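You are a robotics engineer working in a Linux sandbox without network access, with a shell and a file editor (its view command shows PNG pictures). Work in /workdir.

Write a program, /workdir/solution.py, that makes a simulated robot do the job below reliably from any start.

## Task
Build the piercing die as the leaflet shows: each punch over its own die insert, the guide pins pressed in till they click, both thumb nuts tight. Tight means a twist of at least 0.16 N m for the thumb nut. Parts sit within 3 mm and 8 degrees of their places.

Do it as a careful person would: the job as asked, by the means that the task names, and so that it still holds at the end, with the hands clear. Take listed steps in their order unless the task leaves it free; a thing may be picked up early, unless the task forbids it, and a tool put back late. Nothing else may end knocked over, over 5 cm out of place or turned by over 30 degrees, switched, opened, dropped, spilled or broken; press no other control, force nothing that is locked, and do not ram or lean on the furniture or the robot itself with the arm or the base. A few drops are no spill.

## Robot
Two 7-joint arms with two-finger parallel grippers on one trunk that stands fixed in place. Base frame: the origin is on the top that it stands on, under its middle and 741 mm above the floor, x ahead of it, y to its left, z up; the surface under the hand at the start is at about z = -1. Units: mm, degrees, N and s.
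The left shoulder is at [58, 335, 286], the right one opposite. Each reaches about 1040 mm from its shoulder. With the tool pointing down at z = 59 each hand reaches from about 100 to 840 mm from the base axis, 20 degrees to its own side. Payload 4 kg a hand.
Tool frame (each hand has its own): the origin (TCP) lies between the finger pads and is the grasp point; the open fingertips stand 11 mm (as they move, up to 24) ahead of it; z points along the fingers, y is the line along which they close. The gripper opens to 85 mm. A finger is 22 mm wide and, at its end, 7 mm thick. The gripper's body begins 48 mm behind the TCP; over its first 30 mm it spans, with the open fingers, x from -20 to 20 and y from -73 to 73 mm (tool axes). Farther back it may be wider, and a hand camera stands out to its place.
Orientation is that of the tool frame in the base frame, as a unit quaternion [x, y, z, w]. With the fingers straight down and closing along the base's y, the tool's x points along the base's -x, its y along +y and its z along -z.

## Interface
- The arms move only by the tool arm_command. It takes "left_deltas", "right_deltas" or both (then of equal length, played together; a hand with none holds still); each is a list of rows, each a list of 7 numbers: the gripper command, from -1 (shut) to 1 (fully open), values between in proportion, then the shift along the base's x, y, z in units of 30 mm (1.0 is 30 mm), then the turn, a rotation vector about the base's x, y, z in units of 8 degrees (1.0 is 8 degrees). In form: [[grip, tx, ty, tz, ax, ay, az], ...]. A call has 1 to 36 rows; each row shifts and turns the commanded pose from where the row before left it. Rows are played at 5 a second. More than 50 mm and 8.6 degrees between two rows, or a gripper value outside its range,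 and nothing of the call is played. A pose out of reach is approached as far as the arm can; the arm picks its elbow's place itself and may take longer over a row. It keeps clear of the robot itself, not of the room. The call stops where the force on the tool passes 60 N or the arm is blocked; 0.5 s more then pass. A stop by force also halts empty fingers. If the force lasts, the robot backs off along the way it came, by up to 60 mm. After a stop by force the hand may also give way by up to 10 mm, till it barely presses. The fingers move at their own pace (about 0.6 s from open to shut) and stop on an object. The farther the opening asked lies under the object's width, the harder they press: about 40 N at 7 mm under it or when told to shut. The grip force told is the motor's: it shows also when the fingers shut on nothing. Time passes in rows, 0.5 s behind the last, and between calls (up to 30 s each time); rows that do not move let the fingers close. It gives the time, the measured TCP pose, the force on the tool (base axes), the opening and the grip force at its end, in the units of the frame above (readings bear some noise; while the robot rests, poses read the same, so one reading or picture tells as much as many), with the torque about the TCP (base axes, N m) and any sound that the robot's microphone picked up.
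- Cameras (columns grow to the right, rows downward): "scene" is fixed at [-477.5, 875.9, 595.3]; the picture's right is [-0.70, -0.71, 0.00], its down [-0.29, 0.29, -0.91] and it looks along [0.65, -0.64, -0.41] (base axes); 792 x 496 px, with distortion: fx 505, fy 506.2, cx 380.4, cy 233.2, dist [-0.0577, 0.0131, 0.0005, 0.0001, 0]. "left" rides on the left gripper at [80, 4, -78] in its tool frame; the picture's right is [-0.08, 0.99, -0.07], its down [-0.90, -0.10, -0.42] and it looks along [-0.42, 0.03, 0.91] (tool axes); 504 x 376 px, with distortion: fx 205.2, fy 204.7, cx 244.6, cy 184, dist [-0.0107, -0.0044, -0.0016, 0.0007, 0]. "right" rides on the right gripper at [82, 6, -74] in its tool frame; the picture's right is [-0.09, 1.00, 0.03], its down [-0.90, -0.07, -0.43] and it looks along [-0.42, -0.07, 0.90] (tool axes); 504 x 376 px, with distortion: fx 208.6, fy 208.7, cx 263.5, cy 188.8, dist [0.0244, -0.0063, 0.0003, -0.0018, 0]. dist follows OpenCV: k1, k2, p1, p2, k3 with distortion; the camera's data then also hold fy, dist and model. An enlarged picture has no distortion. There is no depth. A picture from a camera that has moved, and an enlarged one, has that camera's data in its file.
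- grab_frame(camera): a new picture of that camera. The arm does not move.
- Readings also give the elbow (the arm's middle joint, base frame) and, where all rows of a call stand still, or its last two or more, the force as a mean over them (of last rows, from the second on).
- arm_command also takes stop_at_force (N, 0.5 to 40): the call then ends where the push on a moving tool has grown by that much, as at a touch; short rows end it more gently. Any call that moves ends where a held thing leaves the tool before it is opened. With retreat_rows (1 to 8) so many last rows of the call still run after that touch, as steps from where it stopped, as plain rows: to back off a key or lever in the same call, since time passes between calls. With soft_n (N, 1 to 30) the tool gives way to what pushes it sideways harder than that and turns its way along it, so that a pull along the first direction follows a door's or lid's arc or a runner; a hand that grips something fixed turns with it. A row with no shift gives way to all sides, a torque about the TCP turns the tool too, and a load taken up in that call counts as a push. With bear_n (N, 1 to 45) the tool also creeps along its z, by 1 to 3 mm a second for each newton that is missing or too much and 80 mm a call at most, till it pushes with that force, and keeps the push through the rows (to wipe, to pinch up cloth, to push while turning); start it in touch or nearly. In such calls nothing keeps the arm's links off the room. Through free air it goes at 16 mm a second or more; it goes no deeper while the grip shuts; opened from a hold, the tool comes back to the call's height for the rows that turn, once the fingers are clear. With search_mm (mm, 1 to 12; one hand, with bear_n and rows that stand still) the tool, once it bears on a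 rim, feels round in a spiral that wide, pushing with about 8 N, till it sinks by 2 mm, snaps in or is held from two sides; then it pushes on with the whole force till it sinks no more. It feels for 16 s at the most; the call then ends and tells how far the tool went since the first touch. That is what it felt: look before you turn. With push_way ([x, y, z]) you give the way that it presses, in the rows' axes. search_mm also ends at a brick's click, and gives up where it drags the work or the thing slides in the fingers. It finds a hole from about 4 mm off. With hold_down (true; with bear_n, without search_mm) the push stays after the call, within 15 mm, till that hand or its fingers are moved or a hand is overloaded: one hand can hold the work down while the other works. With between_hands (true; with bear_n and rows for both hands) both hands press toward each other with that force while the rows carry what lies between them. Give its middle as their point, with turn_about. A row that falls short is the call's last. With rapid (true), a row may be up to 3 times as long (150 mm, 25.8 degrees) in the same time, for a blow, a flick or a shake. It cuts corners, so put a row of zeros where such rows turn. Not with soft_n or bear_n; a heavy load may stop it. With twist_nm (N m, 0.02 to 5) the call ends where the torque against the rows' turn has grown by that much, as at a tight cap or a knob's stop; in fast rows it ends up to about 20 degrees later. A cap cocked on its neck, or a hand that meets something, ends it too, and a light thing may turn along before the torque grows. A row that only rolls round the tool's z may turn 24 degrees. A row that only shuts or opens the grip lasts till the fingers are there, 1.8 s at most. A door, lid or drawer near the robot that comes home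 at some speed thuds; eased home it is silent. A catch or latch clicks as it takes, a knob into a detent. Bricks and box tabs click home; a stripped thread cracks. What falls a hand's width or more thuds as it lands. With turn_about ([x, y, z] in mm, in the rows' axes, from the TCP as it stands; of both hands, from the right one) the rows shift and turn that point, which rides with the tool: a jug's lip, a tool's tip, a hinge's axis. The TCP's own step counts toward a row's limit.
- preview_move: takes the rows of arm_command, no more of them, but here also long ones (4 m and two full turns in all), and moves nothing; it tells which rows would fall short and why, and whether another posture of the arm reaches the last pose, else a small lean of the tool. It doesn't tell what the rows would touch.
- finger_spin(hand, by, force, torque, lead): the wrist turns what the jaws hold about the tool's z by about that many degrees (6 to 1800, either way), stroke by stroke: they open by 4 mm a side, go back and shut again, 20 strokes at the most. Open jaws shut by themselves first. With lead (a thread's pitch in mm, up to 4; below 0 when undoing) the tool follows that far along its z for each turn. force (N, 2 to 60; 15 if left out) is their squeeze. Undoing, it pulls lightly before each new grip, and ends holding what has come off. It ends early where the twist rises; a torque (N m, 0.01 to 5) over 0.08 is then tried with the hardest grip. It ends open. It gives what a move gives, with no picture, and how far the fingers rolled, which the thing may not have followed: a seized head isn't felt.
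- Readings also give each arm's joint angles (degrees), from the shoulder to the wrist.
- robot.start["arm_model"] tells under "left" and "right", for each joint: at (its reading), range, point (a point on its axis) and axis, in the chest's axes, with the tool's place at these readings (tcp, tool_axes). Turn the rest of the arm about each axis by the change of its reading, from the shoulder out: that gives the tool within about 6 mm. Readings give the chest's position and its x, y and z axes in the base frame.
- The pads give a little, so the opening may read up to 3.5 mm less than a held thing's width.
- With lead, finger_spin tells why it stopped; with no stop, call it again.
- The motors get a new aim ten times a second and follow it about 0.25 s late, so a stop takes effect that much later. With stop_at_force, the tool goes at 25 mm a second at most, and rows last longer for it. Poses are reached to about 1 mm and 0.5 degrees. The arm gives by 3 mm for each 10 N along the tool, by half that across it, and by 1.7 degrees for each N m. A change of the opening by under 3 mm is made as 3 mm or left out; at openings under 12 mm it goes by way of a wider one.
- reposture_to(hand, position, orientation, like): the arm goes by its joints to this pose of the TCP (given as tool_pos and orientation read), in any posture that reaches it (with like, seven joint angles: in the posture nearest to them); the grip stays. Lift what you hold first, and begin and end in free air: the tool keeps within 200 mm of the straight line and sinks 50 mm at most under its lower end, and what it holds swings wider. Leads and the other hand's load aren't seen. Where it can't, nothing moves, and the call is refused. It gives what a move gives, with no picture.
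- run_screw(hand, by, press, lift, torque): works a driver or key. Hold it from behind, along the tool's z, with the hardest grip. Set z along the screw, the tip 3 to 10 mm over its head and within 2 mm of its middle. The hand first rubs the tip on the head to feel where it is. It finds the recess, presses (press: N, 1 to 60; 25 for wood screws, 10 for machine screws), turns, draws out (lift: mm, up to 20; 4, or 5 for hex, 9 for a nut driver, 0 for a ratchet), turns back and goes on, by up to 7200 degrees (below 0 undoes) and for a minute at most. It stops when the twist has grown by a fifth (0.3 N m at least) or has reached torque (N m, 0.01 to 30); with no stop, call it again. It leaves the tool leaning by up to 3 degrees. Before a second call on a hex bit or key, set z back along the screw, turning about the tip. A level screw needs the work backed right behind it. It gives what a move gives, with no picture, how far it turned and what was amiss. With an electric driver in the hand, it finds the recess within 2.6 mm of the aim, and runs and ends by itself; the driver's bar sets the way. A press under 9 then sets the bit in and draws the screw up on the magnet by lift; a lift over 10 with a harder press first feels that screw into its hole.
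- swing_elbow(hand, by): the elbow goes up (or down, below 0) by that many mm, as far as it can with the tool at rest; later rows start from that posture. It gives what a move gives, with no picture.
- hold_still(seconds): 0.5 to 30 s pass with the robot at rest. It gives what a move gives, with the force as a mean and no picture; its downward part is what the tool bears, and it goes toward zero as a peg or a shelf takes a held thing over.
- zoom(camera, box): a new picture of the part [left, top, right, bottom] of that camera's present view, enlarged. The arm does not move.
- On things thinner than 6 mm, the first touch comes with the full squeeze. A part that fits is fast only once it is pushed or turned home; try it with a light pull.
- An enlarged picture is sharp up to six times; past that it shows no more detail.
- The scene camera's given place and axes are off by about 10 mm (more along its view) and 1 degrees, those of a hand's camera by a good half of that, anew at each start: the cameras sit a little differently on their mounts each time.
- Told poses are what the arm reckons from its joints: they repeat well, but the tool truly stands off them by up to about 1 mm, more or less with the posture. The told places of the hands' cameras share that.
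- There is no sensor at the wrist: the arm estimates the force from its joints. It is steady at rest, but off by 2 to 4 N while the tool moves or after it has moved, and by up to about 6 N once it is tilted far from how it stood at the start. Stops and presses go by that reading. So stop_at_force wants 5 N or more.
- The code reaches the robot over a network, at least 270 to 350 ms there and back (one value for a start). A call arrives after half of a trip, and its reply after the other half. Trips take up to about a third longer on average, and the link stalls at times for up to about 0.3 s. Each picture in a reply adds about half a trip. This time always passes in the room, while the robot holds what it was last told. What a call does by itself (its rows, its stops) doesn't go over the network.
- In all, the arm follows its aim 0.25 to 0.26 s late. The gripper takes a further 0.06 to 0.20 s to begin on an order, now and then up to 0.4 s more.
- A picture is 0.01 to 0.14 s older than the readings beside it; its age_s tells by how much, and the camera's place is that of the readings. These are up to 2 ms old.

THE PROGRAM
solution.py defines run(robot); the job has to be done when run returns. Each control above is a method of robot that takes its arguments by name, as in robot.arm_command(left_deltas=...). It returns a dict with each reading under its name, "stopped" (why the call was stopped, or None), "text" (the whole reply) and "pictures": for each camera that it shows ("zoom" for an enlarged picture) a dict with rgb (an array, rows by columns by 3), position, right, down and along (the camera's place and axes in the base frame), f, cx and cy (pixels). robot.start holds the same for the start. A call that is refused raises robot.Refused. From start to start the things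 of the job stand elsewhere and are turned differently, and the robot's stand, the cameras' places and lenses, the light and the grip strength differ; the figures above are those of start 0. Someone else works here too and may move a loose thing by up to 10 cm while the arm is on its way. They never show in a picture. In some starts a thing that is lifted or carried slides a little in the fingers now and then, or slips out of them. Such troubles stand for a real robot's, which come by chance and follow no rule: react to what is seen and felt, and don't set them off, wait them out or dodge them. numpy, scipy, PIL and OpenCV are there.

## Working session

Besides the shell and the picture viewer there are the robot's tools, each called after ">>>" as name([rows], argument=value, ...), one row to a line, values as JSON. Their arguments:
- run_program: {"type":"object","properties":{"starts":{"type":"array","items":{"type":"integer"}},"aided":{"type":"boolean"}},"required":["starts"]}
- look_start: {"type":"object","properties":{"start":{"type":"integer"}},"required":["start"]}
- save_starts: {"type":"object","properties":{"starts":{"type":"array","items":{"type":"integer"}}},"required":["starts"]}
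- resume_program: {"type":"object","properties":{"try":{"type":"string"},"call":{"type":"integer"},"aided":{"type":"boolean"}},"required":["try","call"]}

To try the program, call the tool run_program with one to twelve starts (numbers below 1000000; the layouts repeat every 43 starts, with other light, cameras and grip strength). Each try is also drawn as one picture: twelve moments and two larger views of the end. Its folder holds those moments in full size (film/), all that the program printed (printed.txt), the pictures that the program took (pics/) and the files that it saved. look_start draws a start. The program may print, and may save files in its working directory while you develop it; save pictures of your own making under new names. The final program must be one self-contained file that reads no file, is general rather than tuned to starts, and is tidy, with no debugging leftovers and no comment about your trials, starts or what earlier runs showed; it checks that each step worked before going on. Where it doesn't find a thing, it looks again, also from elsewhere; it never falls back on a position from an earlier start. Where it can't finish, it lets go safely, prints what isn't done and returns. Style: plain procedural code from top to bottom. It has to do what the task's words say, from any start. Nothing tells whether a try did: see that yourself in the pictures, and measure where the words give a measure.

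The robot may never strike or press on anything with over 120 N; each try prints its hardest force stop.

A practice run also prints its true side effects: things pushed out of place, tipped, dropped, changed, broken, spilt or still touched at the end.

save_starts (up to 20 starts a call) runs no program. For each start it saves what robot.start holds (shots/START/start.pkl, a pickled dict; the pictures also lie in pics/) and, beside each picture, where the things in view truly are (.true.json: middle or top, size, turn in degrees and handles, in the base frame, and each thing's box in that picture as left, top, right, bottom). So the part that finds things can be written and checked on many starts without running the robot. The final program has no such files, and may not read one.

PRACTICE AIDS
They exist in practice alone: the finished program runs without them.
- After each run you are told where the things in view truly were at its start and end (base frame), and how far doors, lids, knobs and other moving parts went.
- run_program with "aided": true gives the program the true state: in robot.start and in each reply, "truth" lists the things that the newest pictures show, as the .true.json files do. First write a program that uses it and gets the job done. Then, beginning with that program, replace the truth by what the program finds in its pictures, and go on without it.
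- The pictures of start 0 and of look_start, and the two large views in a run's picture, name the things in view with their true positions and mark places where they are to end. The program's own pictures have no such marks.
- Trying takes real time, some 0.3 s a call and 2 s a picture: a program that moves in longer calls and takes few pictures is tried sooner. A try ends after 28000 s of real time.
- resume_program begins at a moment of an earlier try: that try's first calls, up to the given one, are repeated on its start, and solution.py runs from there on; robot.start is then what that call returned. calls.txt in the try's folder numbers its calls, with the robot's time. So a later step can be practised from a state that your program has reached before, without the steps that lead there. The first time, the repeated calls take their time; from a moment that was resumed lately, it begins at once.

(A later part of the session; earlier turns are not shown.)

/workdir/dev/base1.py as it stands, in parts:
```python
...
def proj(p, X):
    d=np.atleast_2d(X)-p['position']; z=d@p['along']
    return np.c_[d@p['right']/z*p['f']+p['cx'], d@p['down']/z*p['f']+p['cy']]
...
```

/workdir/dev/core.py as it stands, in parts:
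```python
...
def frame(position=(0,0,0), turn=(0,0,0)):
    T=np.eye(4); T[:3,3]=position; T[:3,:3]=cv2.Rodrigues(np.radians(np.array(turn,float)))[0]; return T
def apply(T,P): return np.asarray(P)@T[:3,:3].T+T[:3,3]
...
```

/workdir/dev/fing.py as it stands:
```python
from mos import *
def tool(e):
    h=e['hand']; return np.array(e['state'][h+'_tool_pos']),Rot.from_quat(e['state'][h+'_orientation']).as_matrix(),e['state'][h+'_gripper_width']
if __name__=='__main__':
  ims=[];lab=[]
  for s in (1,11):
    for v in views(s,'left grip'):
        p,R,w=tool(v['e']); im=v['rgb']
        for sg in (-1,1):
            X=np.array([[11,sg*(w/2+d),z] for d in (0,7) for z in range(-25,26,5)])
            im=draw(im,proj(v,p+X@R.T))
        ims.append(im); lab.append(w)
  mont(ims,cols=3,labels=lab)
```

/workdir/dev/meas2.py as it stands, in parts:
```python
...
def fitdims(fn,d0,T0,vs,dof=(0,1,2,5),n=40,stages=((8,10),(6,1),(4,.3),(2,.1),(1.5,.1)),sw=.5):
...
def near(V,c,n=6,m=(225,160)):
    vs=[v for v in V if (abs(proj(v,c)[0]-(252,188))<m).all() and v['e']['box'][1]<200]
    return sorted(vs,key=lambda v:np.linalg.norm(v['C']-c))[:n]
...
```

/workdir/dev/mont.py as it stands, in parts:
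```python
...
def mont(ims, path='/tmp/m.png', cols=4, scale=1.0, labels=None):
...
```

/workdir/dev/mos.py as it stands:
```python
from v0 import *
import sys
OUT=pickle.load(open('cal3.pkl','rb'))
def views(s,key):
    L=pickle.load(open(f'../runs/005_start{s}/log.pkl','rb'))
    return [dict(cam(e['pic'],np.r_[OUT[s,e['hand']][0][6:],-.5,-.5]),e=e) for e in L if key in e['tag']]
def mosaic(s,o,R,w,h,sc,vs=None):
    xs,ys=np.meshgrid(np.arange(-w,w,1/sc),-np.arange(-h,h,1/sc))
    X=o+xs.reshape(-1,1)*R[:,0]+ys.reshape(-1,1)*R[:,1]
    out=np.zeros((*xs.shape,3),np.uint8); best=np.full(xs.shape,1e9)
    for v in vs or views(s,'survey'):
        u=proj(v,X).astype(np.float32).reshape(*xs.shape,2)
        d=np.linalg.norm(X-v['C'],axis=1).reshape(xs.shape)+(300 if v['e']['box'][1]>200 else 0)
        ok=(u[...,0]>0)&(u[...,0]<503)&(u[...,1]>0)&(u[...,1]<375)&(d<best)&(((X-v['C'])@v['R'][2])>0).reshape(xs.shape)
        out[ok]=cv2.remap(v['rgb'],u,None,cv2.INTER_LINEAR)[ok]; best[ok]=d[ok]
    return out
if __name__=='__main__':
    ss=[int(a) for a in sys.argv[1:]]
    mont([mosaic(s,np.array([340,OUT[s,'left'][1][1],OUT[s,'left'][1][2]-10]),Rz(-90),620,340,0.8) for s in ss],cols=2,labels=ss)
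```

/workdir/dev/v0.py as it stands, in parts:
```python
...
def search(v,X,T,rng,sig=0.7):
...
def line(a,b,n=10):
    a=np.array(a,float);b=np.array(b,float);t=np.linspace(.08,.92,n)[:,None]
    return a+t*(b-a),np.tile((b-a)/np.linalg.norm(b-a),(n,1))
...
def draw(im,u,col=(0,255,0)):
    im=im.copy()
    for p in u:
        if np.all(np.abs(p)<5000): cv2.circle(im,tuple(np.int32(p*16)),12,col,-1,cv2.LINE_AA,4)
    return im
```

View /tmp/m.png

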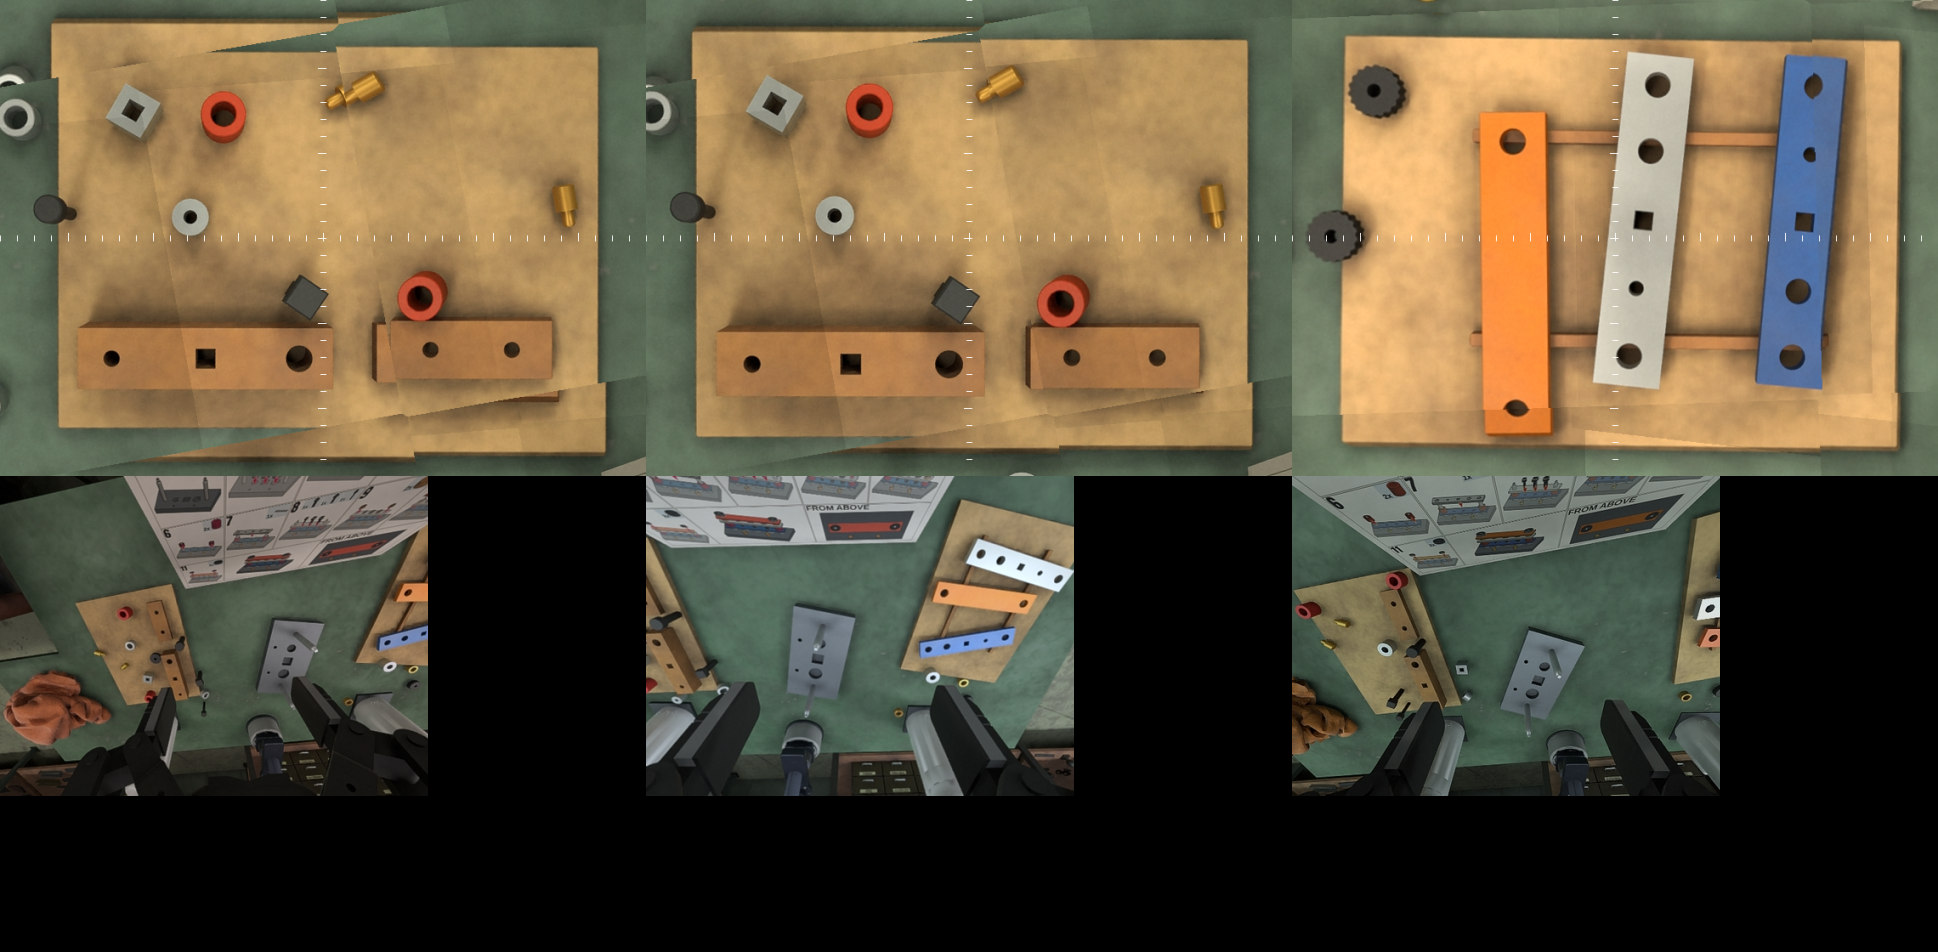

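```bash
cd /workdir/dev; cat > meas3.py <<'EOF'
from meas2 import *
from fing import tool
V=views(9,'survey'); IM=[]
f=lambda d:dict(solids=[bar(d[0],d[1],0,12),bar(d[2],d[3],12,d[4],d[5],d[6]),bar(d[7],d[8],12,d[9],d[10],d[11])],holes=[rod(d[12],12,d[4],d[5]-d[15],d[6]),bar(d[13],d[13],12,d[4],d[5],d[6]),rod(d[14],12,d[4],d[5]+d[15],d[6]),rod(d[16],12,d[9],d[10]-d[17],d[11]),rod(d[16],12,d[9],d[10]+d[17],d[11])])
T0=frame([402,338,-9],(0,0,-10)); vs=[]
for c in ([-69,-71,42],[84,-70,24],[100,100,12],[-100,100,12]): vs+=near(V,apply(T0,c),4)
z,T,ims=fitdims(f,[165,120,75,18,42,-69,-71,50,18,24,85,-70,4.7,5.7,7.7,55,5,25],T0,vs,n=100,sw=2); print('parts',z); IM+=ims[:1]+ims[5:6]
f=lambda d:dict(solids=[bar(d[0],d[1],0,12),bar(d[2],d[3],12,20,d[4],d[5]),bar(d[2],d[3],12,20,d[4],-d[5])],holes=[])
T0=frame([318,-371,-9],(0,0,-2)); vs=[]
for c in ([-100,-100,12],[100,-100,12],[100,100,12],[-100,100,12]): vs+=near(V,apply(T0,c),3)
z,T,ims=fitdims(f,[165,120,105,4,20,60],T0,vs,n=100,sw=2); print('plates',z); IM+=ims[:1]
# shoe with pillars
f=lambda d:dict(solids=[bar(110,60,-d[0],0)]+[r for x in(-d[1],d[1]) for r in (rod(d[2],0,d[3],x),rod(d[4],d[5]-1,d[5],x))],holes=[rod(11.45,-d[6],0,-39.1),bar(12.5,12.5,-d[6],0),rod(15.45,-d[6],0,40.05)])
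for s in (0,9,12,18):
    Vs=views(s,'survey'); q,o,R=OUT[s,'left']; T0=np.eye(4); T0[:3,:3]=R; T0[:3,3]=o+q[:3]
    vs=[v for v in Vs if (abs(proj(v,o)[0]-(252,188))<(300,230)).all() and v['e']['box'][1]<200]
    z,T,ims=fitdims(f,[22,78,7,75,3,88,12],T0,vs,sw=1); print('shoe',z)
IM+=ims[:3]
pin=lambda d:dict(solids=[rod(d[0],0,d[2]),rod(d[1],d[2],d[3])],holes=[])
nut=lambda d:dict(solids=[rod(d[0],0,d[2]),rod(d[1],d[2],d[3])],holes=[rod(d[4],0,d[3])])
for s in (9,11,18):
    Vs=views(s,'survey')
    for t in OUT[s,'truth']:
        c=np.array(t['centre'])
        if t['name']=='thumb nut' and not t['tilt']:
            z,T,ims=fitdims(nut,[9,14.5,4,14,4],frame(c-[0,0,7]),near(Vs,c),stages=((3,3),(2,1),(1.5,.3))); print('nut',z)
        if t['name']=='guide pin':
            for a in (0,90,180,270):
                T0=frame(c,(0,0,t['yaw']+a))@frame(turn=(0,90,0))@frame((0,0,-13))
                if a==0: z,T,ims=fitdims(pin,[4,7,10,26],T0,near(Vs,c),dof=(0,1,2,3,4),stages=((4,10),(3,3),(2,1),(1.5,.3))); print('pin',t['yaw'],z)
mont(IM,cols=3)
print('pads')
def tip(w): return 24.3-56.9+np.sqrt(57.15**2-(w/2-5.3)**2)
def pad(d,w):
    L=[]
    for sg in (-1,1):
        y=lambda a:sg*(w/2+a); t=tip(w)
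        L+=[line((d[5],y(d[0]),t-8),(d[5],y(d[0]),t-36),12),line((d[5],y(d[1]),t-8),(d[5],y(d[1]),t-36),12),line((d[5],y(2.5),t-d[2]),(d[5],y(6),t-d[2]),6),line((d[5],y(.5),t-d[3]),(d[5],y(6),t-d[3]),6),line((-6,y(d[6]),t-d[4]),(6,y(d[6]),t-d[4]),6)]
    return cat(L)
d=np.array([1.5,6.8,38.5,3.5,.5,11,0]); ims=[]
sets=[]
for s in [0, 1, 2, 3, 9, 11, 12, 14, 15, 18, 19, 7]:
    for h in('left','right'): sets.append((s,h,views(s,h+' grip'),np.zeros(6)))
for rng in (16,10,6,4,3,2):
  ds=[];qs=[]
  for s,h,vs,q in sets:
    def W(v,q,d):
        p,R,w=tool(v['e']); P,D=pad(d,w); return p+apply(frame(q[:3],q[3:]),P)@R.T,D@R.T
    ms=[search(v,*W(v,q,d),rng) for v in vs]
    res=lambda q,d:np.concatenate([((proj(v,W(v,q,d)[0])-u)*n).sum(1)[ok] for v,(u,n,ok) in zip(vs,ms)]+[q*[1,1,1,5,5,5]])
    r=least_squares(lambda q:res(q,d),q,loss='cauchy',f_scale=rng/5); q[:]=r.x; qs.append(np.r_[q,np.median(abs(r.fun))])
    ds.append(least_squares(lambda d:res(q,d),d,loss='cauchy',f_scale=rng/5).x)
    if rng==2 and s in(1,11) and h=='left': ims+=[draw(v['rgb'],proj(v,W(v,q,d)[0])) for v in (vs[0],vs[1],vs[4])]
  d=np.median(ds,0); print(rng,d,np.std(ds,0),np.median(qs,0),np.std(qs,0))
print(np.array(qs))
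mont(IM+ims,cols=3)
EOF
time python3 meas3.py
```

```text
parts [  0.61   0.02   0.7   -0.05 164.71 119.39  74.9   17.93  42.18 -69.25 -69.87  49.48  17.84  23.96  85.54 -69.9    4.7    5.8    7.74  54.96   4.9   24.87]
plates [  0.55  -0.29   0.85  -0.77 164.33 119.35 104.63   3.47  19.44  59.94]
shoe [ 0.47  0.24 -0.08  0.   21.54 78.12  6.92 76.29  2.97 88.8  11.48]
shoe [ 0.24  0.99 -0.09  0.01 21.64 78.1   6.98 75.29  2.91 88.96 11.69]
shoe [-0.69  0.21 -1.13 -0.02 21.61 78.17  7.   76.03  2.92 89.27 11.67]
shoe [ 0.95 -0.88 -1.11  0.02 21.68 78.16  6.9  76.5   2.92 89.04 11.58]
pin -106.0 [ 1.55 -0.08  0.66 -1.28 -2.24  4.27  7.49 10.09 25.06]
nut [  0.49   1.53   3.14 -18.5    9.    14.95   2.61  12.16   3.91]
nut [ 0.43  1.04 -0.41  0.01  9.   14.69  6.15 15.76  3.88]
pin -140.0 [16.43  2.43  0.55 -7.79 -6.92  3.91  6.36  9.85 23.45]
pin -72.0 [ 0.72  0.5  -0.4   0.41 -1.2   3.52  6.73 10.26 26.81]
pin 27.0 [-1.29  0.66  1.29  6.68  1.71  3.92  6.93  9.08 24.29]
pads
16 [ 1.56  6.62 38.61  3.67  0.62 11.13 -0.  ] [0.06 0.05 0.09 0.12 0.26 0.1  0.09] [-0.    0.05 -0.01  0.   -1.03  0.25  0.7 ] [0.28 0.49 0.32 0.2  0.13 0.27 0.1 ]
10 [ 1.56  6.61 38.61  3.72  0.62 11.14 -0.01] [0.04 0.04 0.08 0.1  0.12 0.08 0.04] [ 0.    0.05 -0.02 -0.   -1.03  0.19  0.38] [0.29 0.5  0.34 0.19 0.12 0.28 0.07]
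6 [ 1.56  6.6  38.62  3.76  0.62 11.16 -0.01] [0.04 0.05 0.09 0.12 0.14 0.09 0.04] [ 0.    0.05 -0.01  0.   -0.99  0.19  0.36] [0.29 0.5  0.34 0.18 0.11 0.28 0.07]
4 [ 1.55  6.59 38.63  3.81  0.6  11.18 -0.  ] [0.04 0.05 0.09 0.13 0.11 0.1  0.03] [-0.    0.05 -0.02  0.   -0.96  0.18  0.33] [0.29 0.51 0.35 0.18 0.11 0.29 0.07]
3 [ 1.55  6.59 38.63  3.84  0.59 11.19  0.  ] [0.05 0.05 0.1  0.13 0.11 0.1  0.03] [-0.01  0.06 -0.02  0.01 -0.94  0.16  0.32] [0.3  0.51 0.35 0.18 0.12 0.29 0.07]
2 [ 1.54  6.58 38.63  3.89  0.59 11.21  0.  ] [0.05 0.05 0.1  0.14 0.1  0.1  0.03] [-0.01  0.06 -0.02  0.01 -0.91  0.16  0.32] [0.29 0.51 0.35 0.18 0.13 0.29 0.07]
[[-0.85  0.2   0.22  0.19 -0.87 -0.23  0.41]
 [-0.28 -0.08  0.3   0.17 -1.   -0.37  0.42]
 [ 0.09 -1.09  0.81 -0.24 -0.83  0.2   0.31]
 [ 0.05  0.45  0.09  0.28 -0.82  0.46  0.32]
 [-0.01 -0.43  0.55 -0.08 -0.68  0.48  0.32]
 [-0.5   1.04  0.16  0.38 -0.85  0.49  0.3 ]
 [ 0.36  0.03  0.01 -0.18 -1.07 -0.22  0.37]
 [-0.01  0.51 -0.12  0.13 -1.11 -0.23  0.39]
 [-0.19  0.21 -0.    0.12 -0.82  0.35  0.33]
 [ 0.1   0.05 -0.61  0.15 -0.94  0.45  0.32]
 [-0.6  -0.32 -0.2  -0.17 -0.94  0.02  0.37]
 [ 0.06  1.02 -0.06  0.22 -0.86  0.17  0.4 ]
 [ 0.14  0.56 -0.23  0.07 -0.61 -0.2   0.19]
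 [ 0.02 -0.4  -0.06  0.02 -1.11 -0.14  0.33]
 [ 0.21  0.12 -0.1  -0.12 -0.88  0.02  0.27]
 [ 0.27  0.93 -0.64  0.07 -1.18  0.1   0.22]
 [-0.32 -0.22  0.3  -0.26 -0.92  0.15  0.38]
 [-0.02  0.5   0.69  0.22 -0.86  0.8   0.21]
 [ 0.04  0.07  0.4  -0.1  -0.9   0.41  0.28]
 [-0.24 -0.31  0.17 -0.2  -0.92  0.25  0.47]
 [-0.13 -0.12 -0.12 -0.1  -0.87  0.4   0.27]
 [ 0.43 -0.6  -0.17 -0.18 -0.93  0.43  0.26]
 [-0.27  0.19 -0.04  0.01 -1.07  0.02  0.25]
 [-0.19 -0.22 -0.35 -0.14 -1.06  0.    0.21]]
real	0m56.790s
user	1m5.392s
sys	0m0.517s
```

View /tmp/m.png

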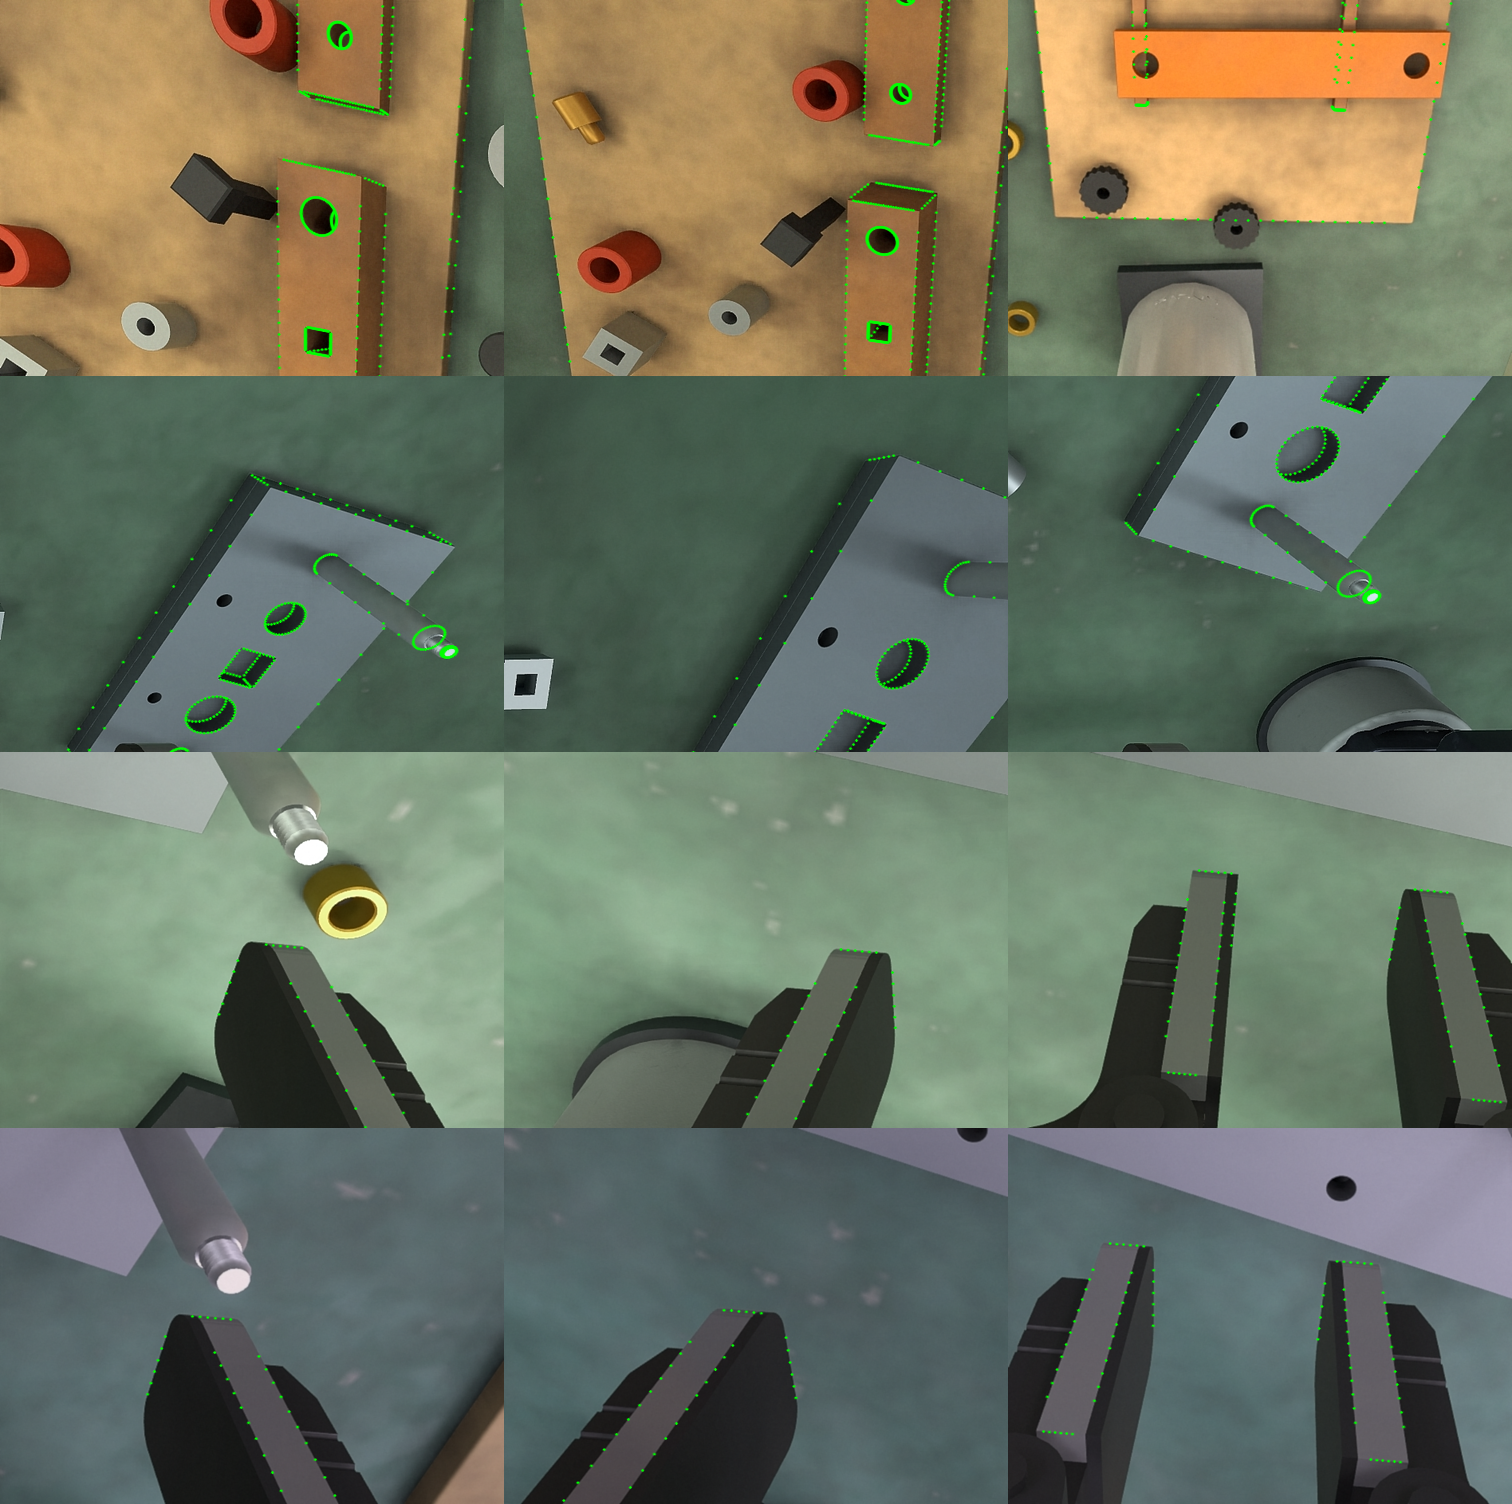

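```bash
cd /workdir; ls; ls dev runs; cat dev/base1.py; cat dev/core.py
```

```text
dev
pics
runs
shots
solution.py
start0
dev:
base0.py
base1.py
cal1.py
cal2.py
cal3.pkl
cal3.py
core.py
fing.py
meas.py
meas2.py
meas3.py
mont.py
mos.py
v0.py

runs:
002_start0
003_start0
004_start16
004_start43
004_start9
005_start0
005_start1
005_start11
005_start12
005_start14
005_start15
005_start18
005_start19
005_start2
005_start3
005_start7
005_start9
import time, pickle
import numpy as np
from scipy.spatial.transform import Rotation as Rot
S = {}
LOG = []
DOWN = np.diag([-1.0, 1.0, -1.0])
SH = {'left': np.array([60, 330.]), 'right': np.array([60, -330.])}
def Rz(a): return Rot.from_euler('z', a, degrees=True).as_matrix()
def Ry(a): return Rot.from_euler('y', a, degrees=True).as_matrix()
def Rx(a): return Rot.from_euler('x', a, degrees=True).as_matrix()
def init(robot):
    S['robot'] = robot; S['r'] = robot.start; S['grip'] = {h: robot.start[h+'_gripper_width']/42.5-1 if robot.start[h+'_gripper_force']<1 else -1 for h in SH}
    for h in SH: S['grip'][h]=float(np.clip(S['grip'][h],-1,1))
def pose(h):
    r = S['r']; return np.array(r[h+'_tool_pos'], float), Rot.from_quat(r[h+'_orientation']).as_matrix()
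def cmd(h, rows, **kw):
    r = S['robot'].arm_command(**{h+'_deltas': [[float(x) for x in w] for w in rows]}, **kw)
    S['r'] = {**S['r'], **r}
    if r['stopped']: print('STOP', r['stopped'])
    return r
def az(h, p): d = p[:2]-SH[h]; return np.degrees(np.arctan2(d[1], d[0]))
def yaw_of(R): return np.degrees(np.arctan2(-R[0,1], R[1,1]))
def ori(yaw, pitch=0): return Rz(yaw) @ DOWN @ Ry(pitch)
def move(h, p, yaw, pitch=0, step=40, **kw):
    p = np.array(p, float); p0, R0 = pose(h)
    y0 = yaw_of(R0); M = (Rz(y0)@DOWN).T@R0; t0 = np.degrees(np.arctan2(M[0,2], M[2,2]))
    a0, a1 = az(h,p0), az(h,p)
    y0 = a0 + (y0-a0) % 360; y1 = a1 + (yaw-a1) % 360
    n = int(max(np.linalg.norm(p-p0)/step, np.hypot(y1-y0, pitch-t0)/7.5)) + 1
    rows = []; Rp = R0
    for i in range(1, n+1):
        R = ori(y0+(y1-y0)*i/n, t0+(pitch-t0)*i/n)
        rows.append([S['grip'][h], *((p-p0)/n/30), *(Rot.from_matrix(R@Rp.T).as_rotvec(degrees=True)/8)]); Rp = R
    for i in range(0, n, 36):
        r = cmd(h, rows[i:i+36], **kw)
        if r['stopped']: break
    return r
def grip(h, w, n=1):
    S['grip'][h] = float(np.clip(w/42.5-1,-1,1)); return cmd(h, [[S['grip'][h],0,0,0,0,0,0]]*n)
def snap(h, box=None, tag=''):
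    if box is None:
        r = S['robot'].grab_frame(camera=h); p = r['pictures'][h]
    else:
        r = S['robot'].zoom(camera=h, box=[float(b) for b in box]); p = r['pictures']['zoom']
    LOG.append(dict(pic=p, hand=h, box=box, tag=tag, truth=r.get('truth'), state={k:v for k,v in S['r'].items() if k not in('pictures','truth')}))
    return r
def save(): pickle.dump(LOG, open('log.pkl','wb'))
def fk(h,q):
    m=S['robot'].start['arm_model'][h]; R=np.eye(3); t=np.array(S['robot'].start['chest position'],float); P=[];A=[]
    for i in range(7):
        p=np.array(m['point'][i]); a=np.array(m['axis'][i]); P.append(R@p+t); A.append(R@a)
        Q=Rot.from_rotvec(a*(q[i]-m['at'][i]),degrees=True).as_matrix()
        t=t+R@(p-Q@p); R=R@Q
    return R@np.array(m['tcp'])+t, R@np.array(m['tool_axes']).T, np.array(P), np.array(A)
def ik(h,p,R):
    sg=1 if h=='left' else -1; a=az(h,np.array(p)); u=(yaw_of(R)-a)%360
    q=np.array([-sg*a,20,0,90,0,70,sg*(180-u)],float)
    for i in range(30):
        x,Q,P,A=fk(h,q); e=np.r_[(p-x)/300,Rot.from_matrix(R@Q.T).as_rotvec()]
        J=np.vstack([np.cross(A,x-P).T/300,A.T]); J[:,2]=0
        q+=np.clip(np.degrees(J.T@np.linalg.solve(J@J.T+1e-3*np.eye(6),e)),-15,15)
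    return q
def repost(h,p,yaw,pitch=0):
    R=ori(yaw,pitch); q=ik(h,np.array(p,float),R); t=S['r']['t']
    r=S['robot'].reposture_to(hand=h,position=[float(x) for x in p],orientation=Rot.from_matrix(R).as_quat().tolist(),like=q.tolist())
    S['r']={**S['r'],**r}; print('repost',h,np.round(q),r[h+'_joint angles'],r['stopped'],round(r['t']-t,1))
def proj(p, X):
    d=np.atleast_2d(X)-p['position']; z=d@p['along']
    return np.c_[d@p['right']/z*p['f']+p['cx'], d@p['down']/z*p['f']+p['cy']]
def settle(h): cmd(h,[[S['grip'][h],0,0,0,0,0,0]]*2)
def zoom_at(h,p,X,rad,tag):
    u=proj(p,X)[0]; r=max(rad*p['f']/((X-p['position'])@p['along']),31.5)
    try: return snap(h,[u[0]-r,u[1]-r,u[0]+r,u[1]+r],tag)
    except S['robot'].Refused as e: print(e)
import numpy as np, cv2
from scipy.spatial.transform import Rotation
def rod(radius, z0, z1, x=0.0, y=0.0): return (x, y, z0, z1, radius, 0.0)
def bar(half_x, half_y, z0, z1, x=0.0, y=0.0): return (x, y, z0, z1, half_x, half_y)
def unit(v): return v/(np.linalg.norm(v,axis=-1,keepdims=True)+1e-12)
def frame(position=(0,0,0), turn=(0,0,0)):
    T=np.eye(4); T[:3,3]=position; T[:3,:3]=cv2.Rodrigues(np.radians(np.array(turn,float)))[0]; return T
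def apply(T,P): return np.asarray(P)@T[:3,:3].T+T[:3,3]
def local(T,P): return (np.asarray(P)-T[:3,3])@T[:3,:3]
def span(prism,o,d):
    x,y,z0,z1,a,b=prism
    d=np.where(abs(d)<1e-9,1e-9,d); o=o-(x,y,(z0+z1)/2)
    mid=-o/d; half=np.array([a,b,(z1-z0)/2])/abs(d)
    if b: return (mid-half).max(-1),(mid+half).min(-1)
    A=d[...,0]**2+d[...,1]**2; B=(o[...,0]*d[...,0]+o[...,1]*d[...,1])/A
    D=B*B-(o[...,0]**2+o[...,1]**2-a*a)/A; D=np.sign(D)*np.sqrt(abs(D))
    return np.maximum(-B-D,mid[...,2]-half[...,2]),np.minimum(-B+D,mid[...,2]+half[...,2])
def first_hit(shape,o,d,graze=1e-3):
    best=np.full(d.shape[:-1],np.inf); holes=[span(h,o,d) for h in shape['holes']]
    for s in shape['solids']:
        t0,t1=span(s,o,d)
        for h0,h1 in holes: t0=np.where((h0<=t0+1e-3)&(h1>t0),h1,t0)
        best=np.where((t1>t0+graze)&(t0>0),np.minimum(best,t0),best)
    return best
def prism_edges(prism,eye,n):
    x,y,z0,z1,a,b=prism; zs=z0+(z1-z0)*np.linspace(.15,.85,6)
    if b:
        corners=np.array([(a,b),(-a,b),(-a,-b),(a,-b)]); sides=np.roll(corners,-1,0)-corners
        t=np.linspace(.08,.92,n//4)[:,None,None]; rim=(corners+t*sides).reshape(-1,2); way=np.tile(unit(sides),(n//4,1))
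    else:
        t=np.arange(n)*2*np.pi/n; rim=a*np.c_[np.cos(t),np.sin(t)]; way=np.c_[-np.sin(t),np.cos(t)]
        t=np.arctan2(eye[1]-y,eye[0]-x)+np.arccos(min(1,a/np.hypot(eye[0]-x,eye[1]-y)))*np.array([-1,1]); corners=a*np.c_[np.cos(t),np.sin(t)]
    P=np.vstack([np.c_[rim,np.full(len(rim),z)] for z in (z0,z1)]+[np.c_[corners,np.full(len(corners),z)] for z in zs])+(x,y,0)
    T=np.zeros_like(P); T[:2*len(rim),:2]=np.vstack([way,way]); T[2*len(rim):,2]=1
    return P,T
def edges(shape,eye,n=40):
    E=[prism_edges(p,eye,n) for p in shape['solids']+shape['holes']]
    return np.vstack([e[0] for e in E]),np.vstack([e[1] for e in E])
def visible(shape,eye,P):
    dist=np.linalg.norm(P-eye,axis=1); return first_hit(shape,eye,(P-eye)/dist[:,None],.05)>dist-.1
```

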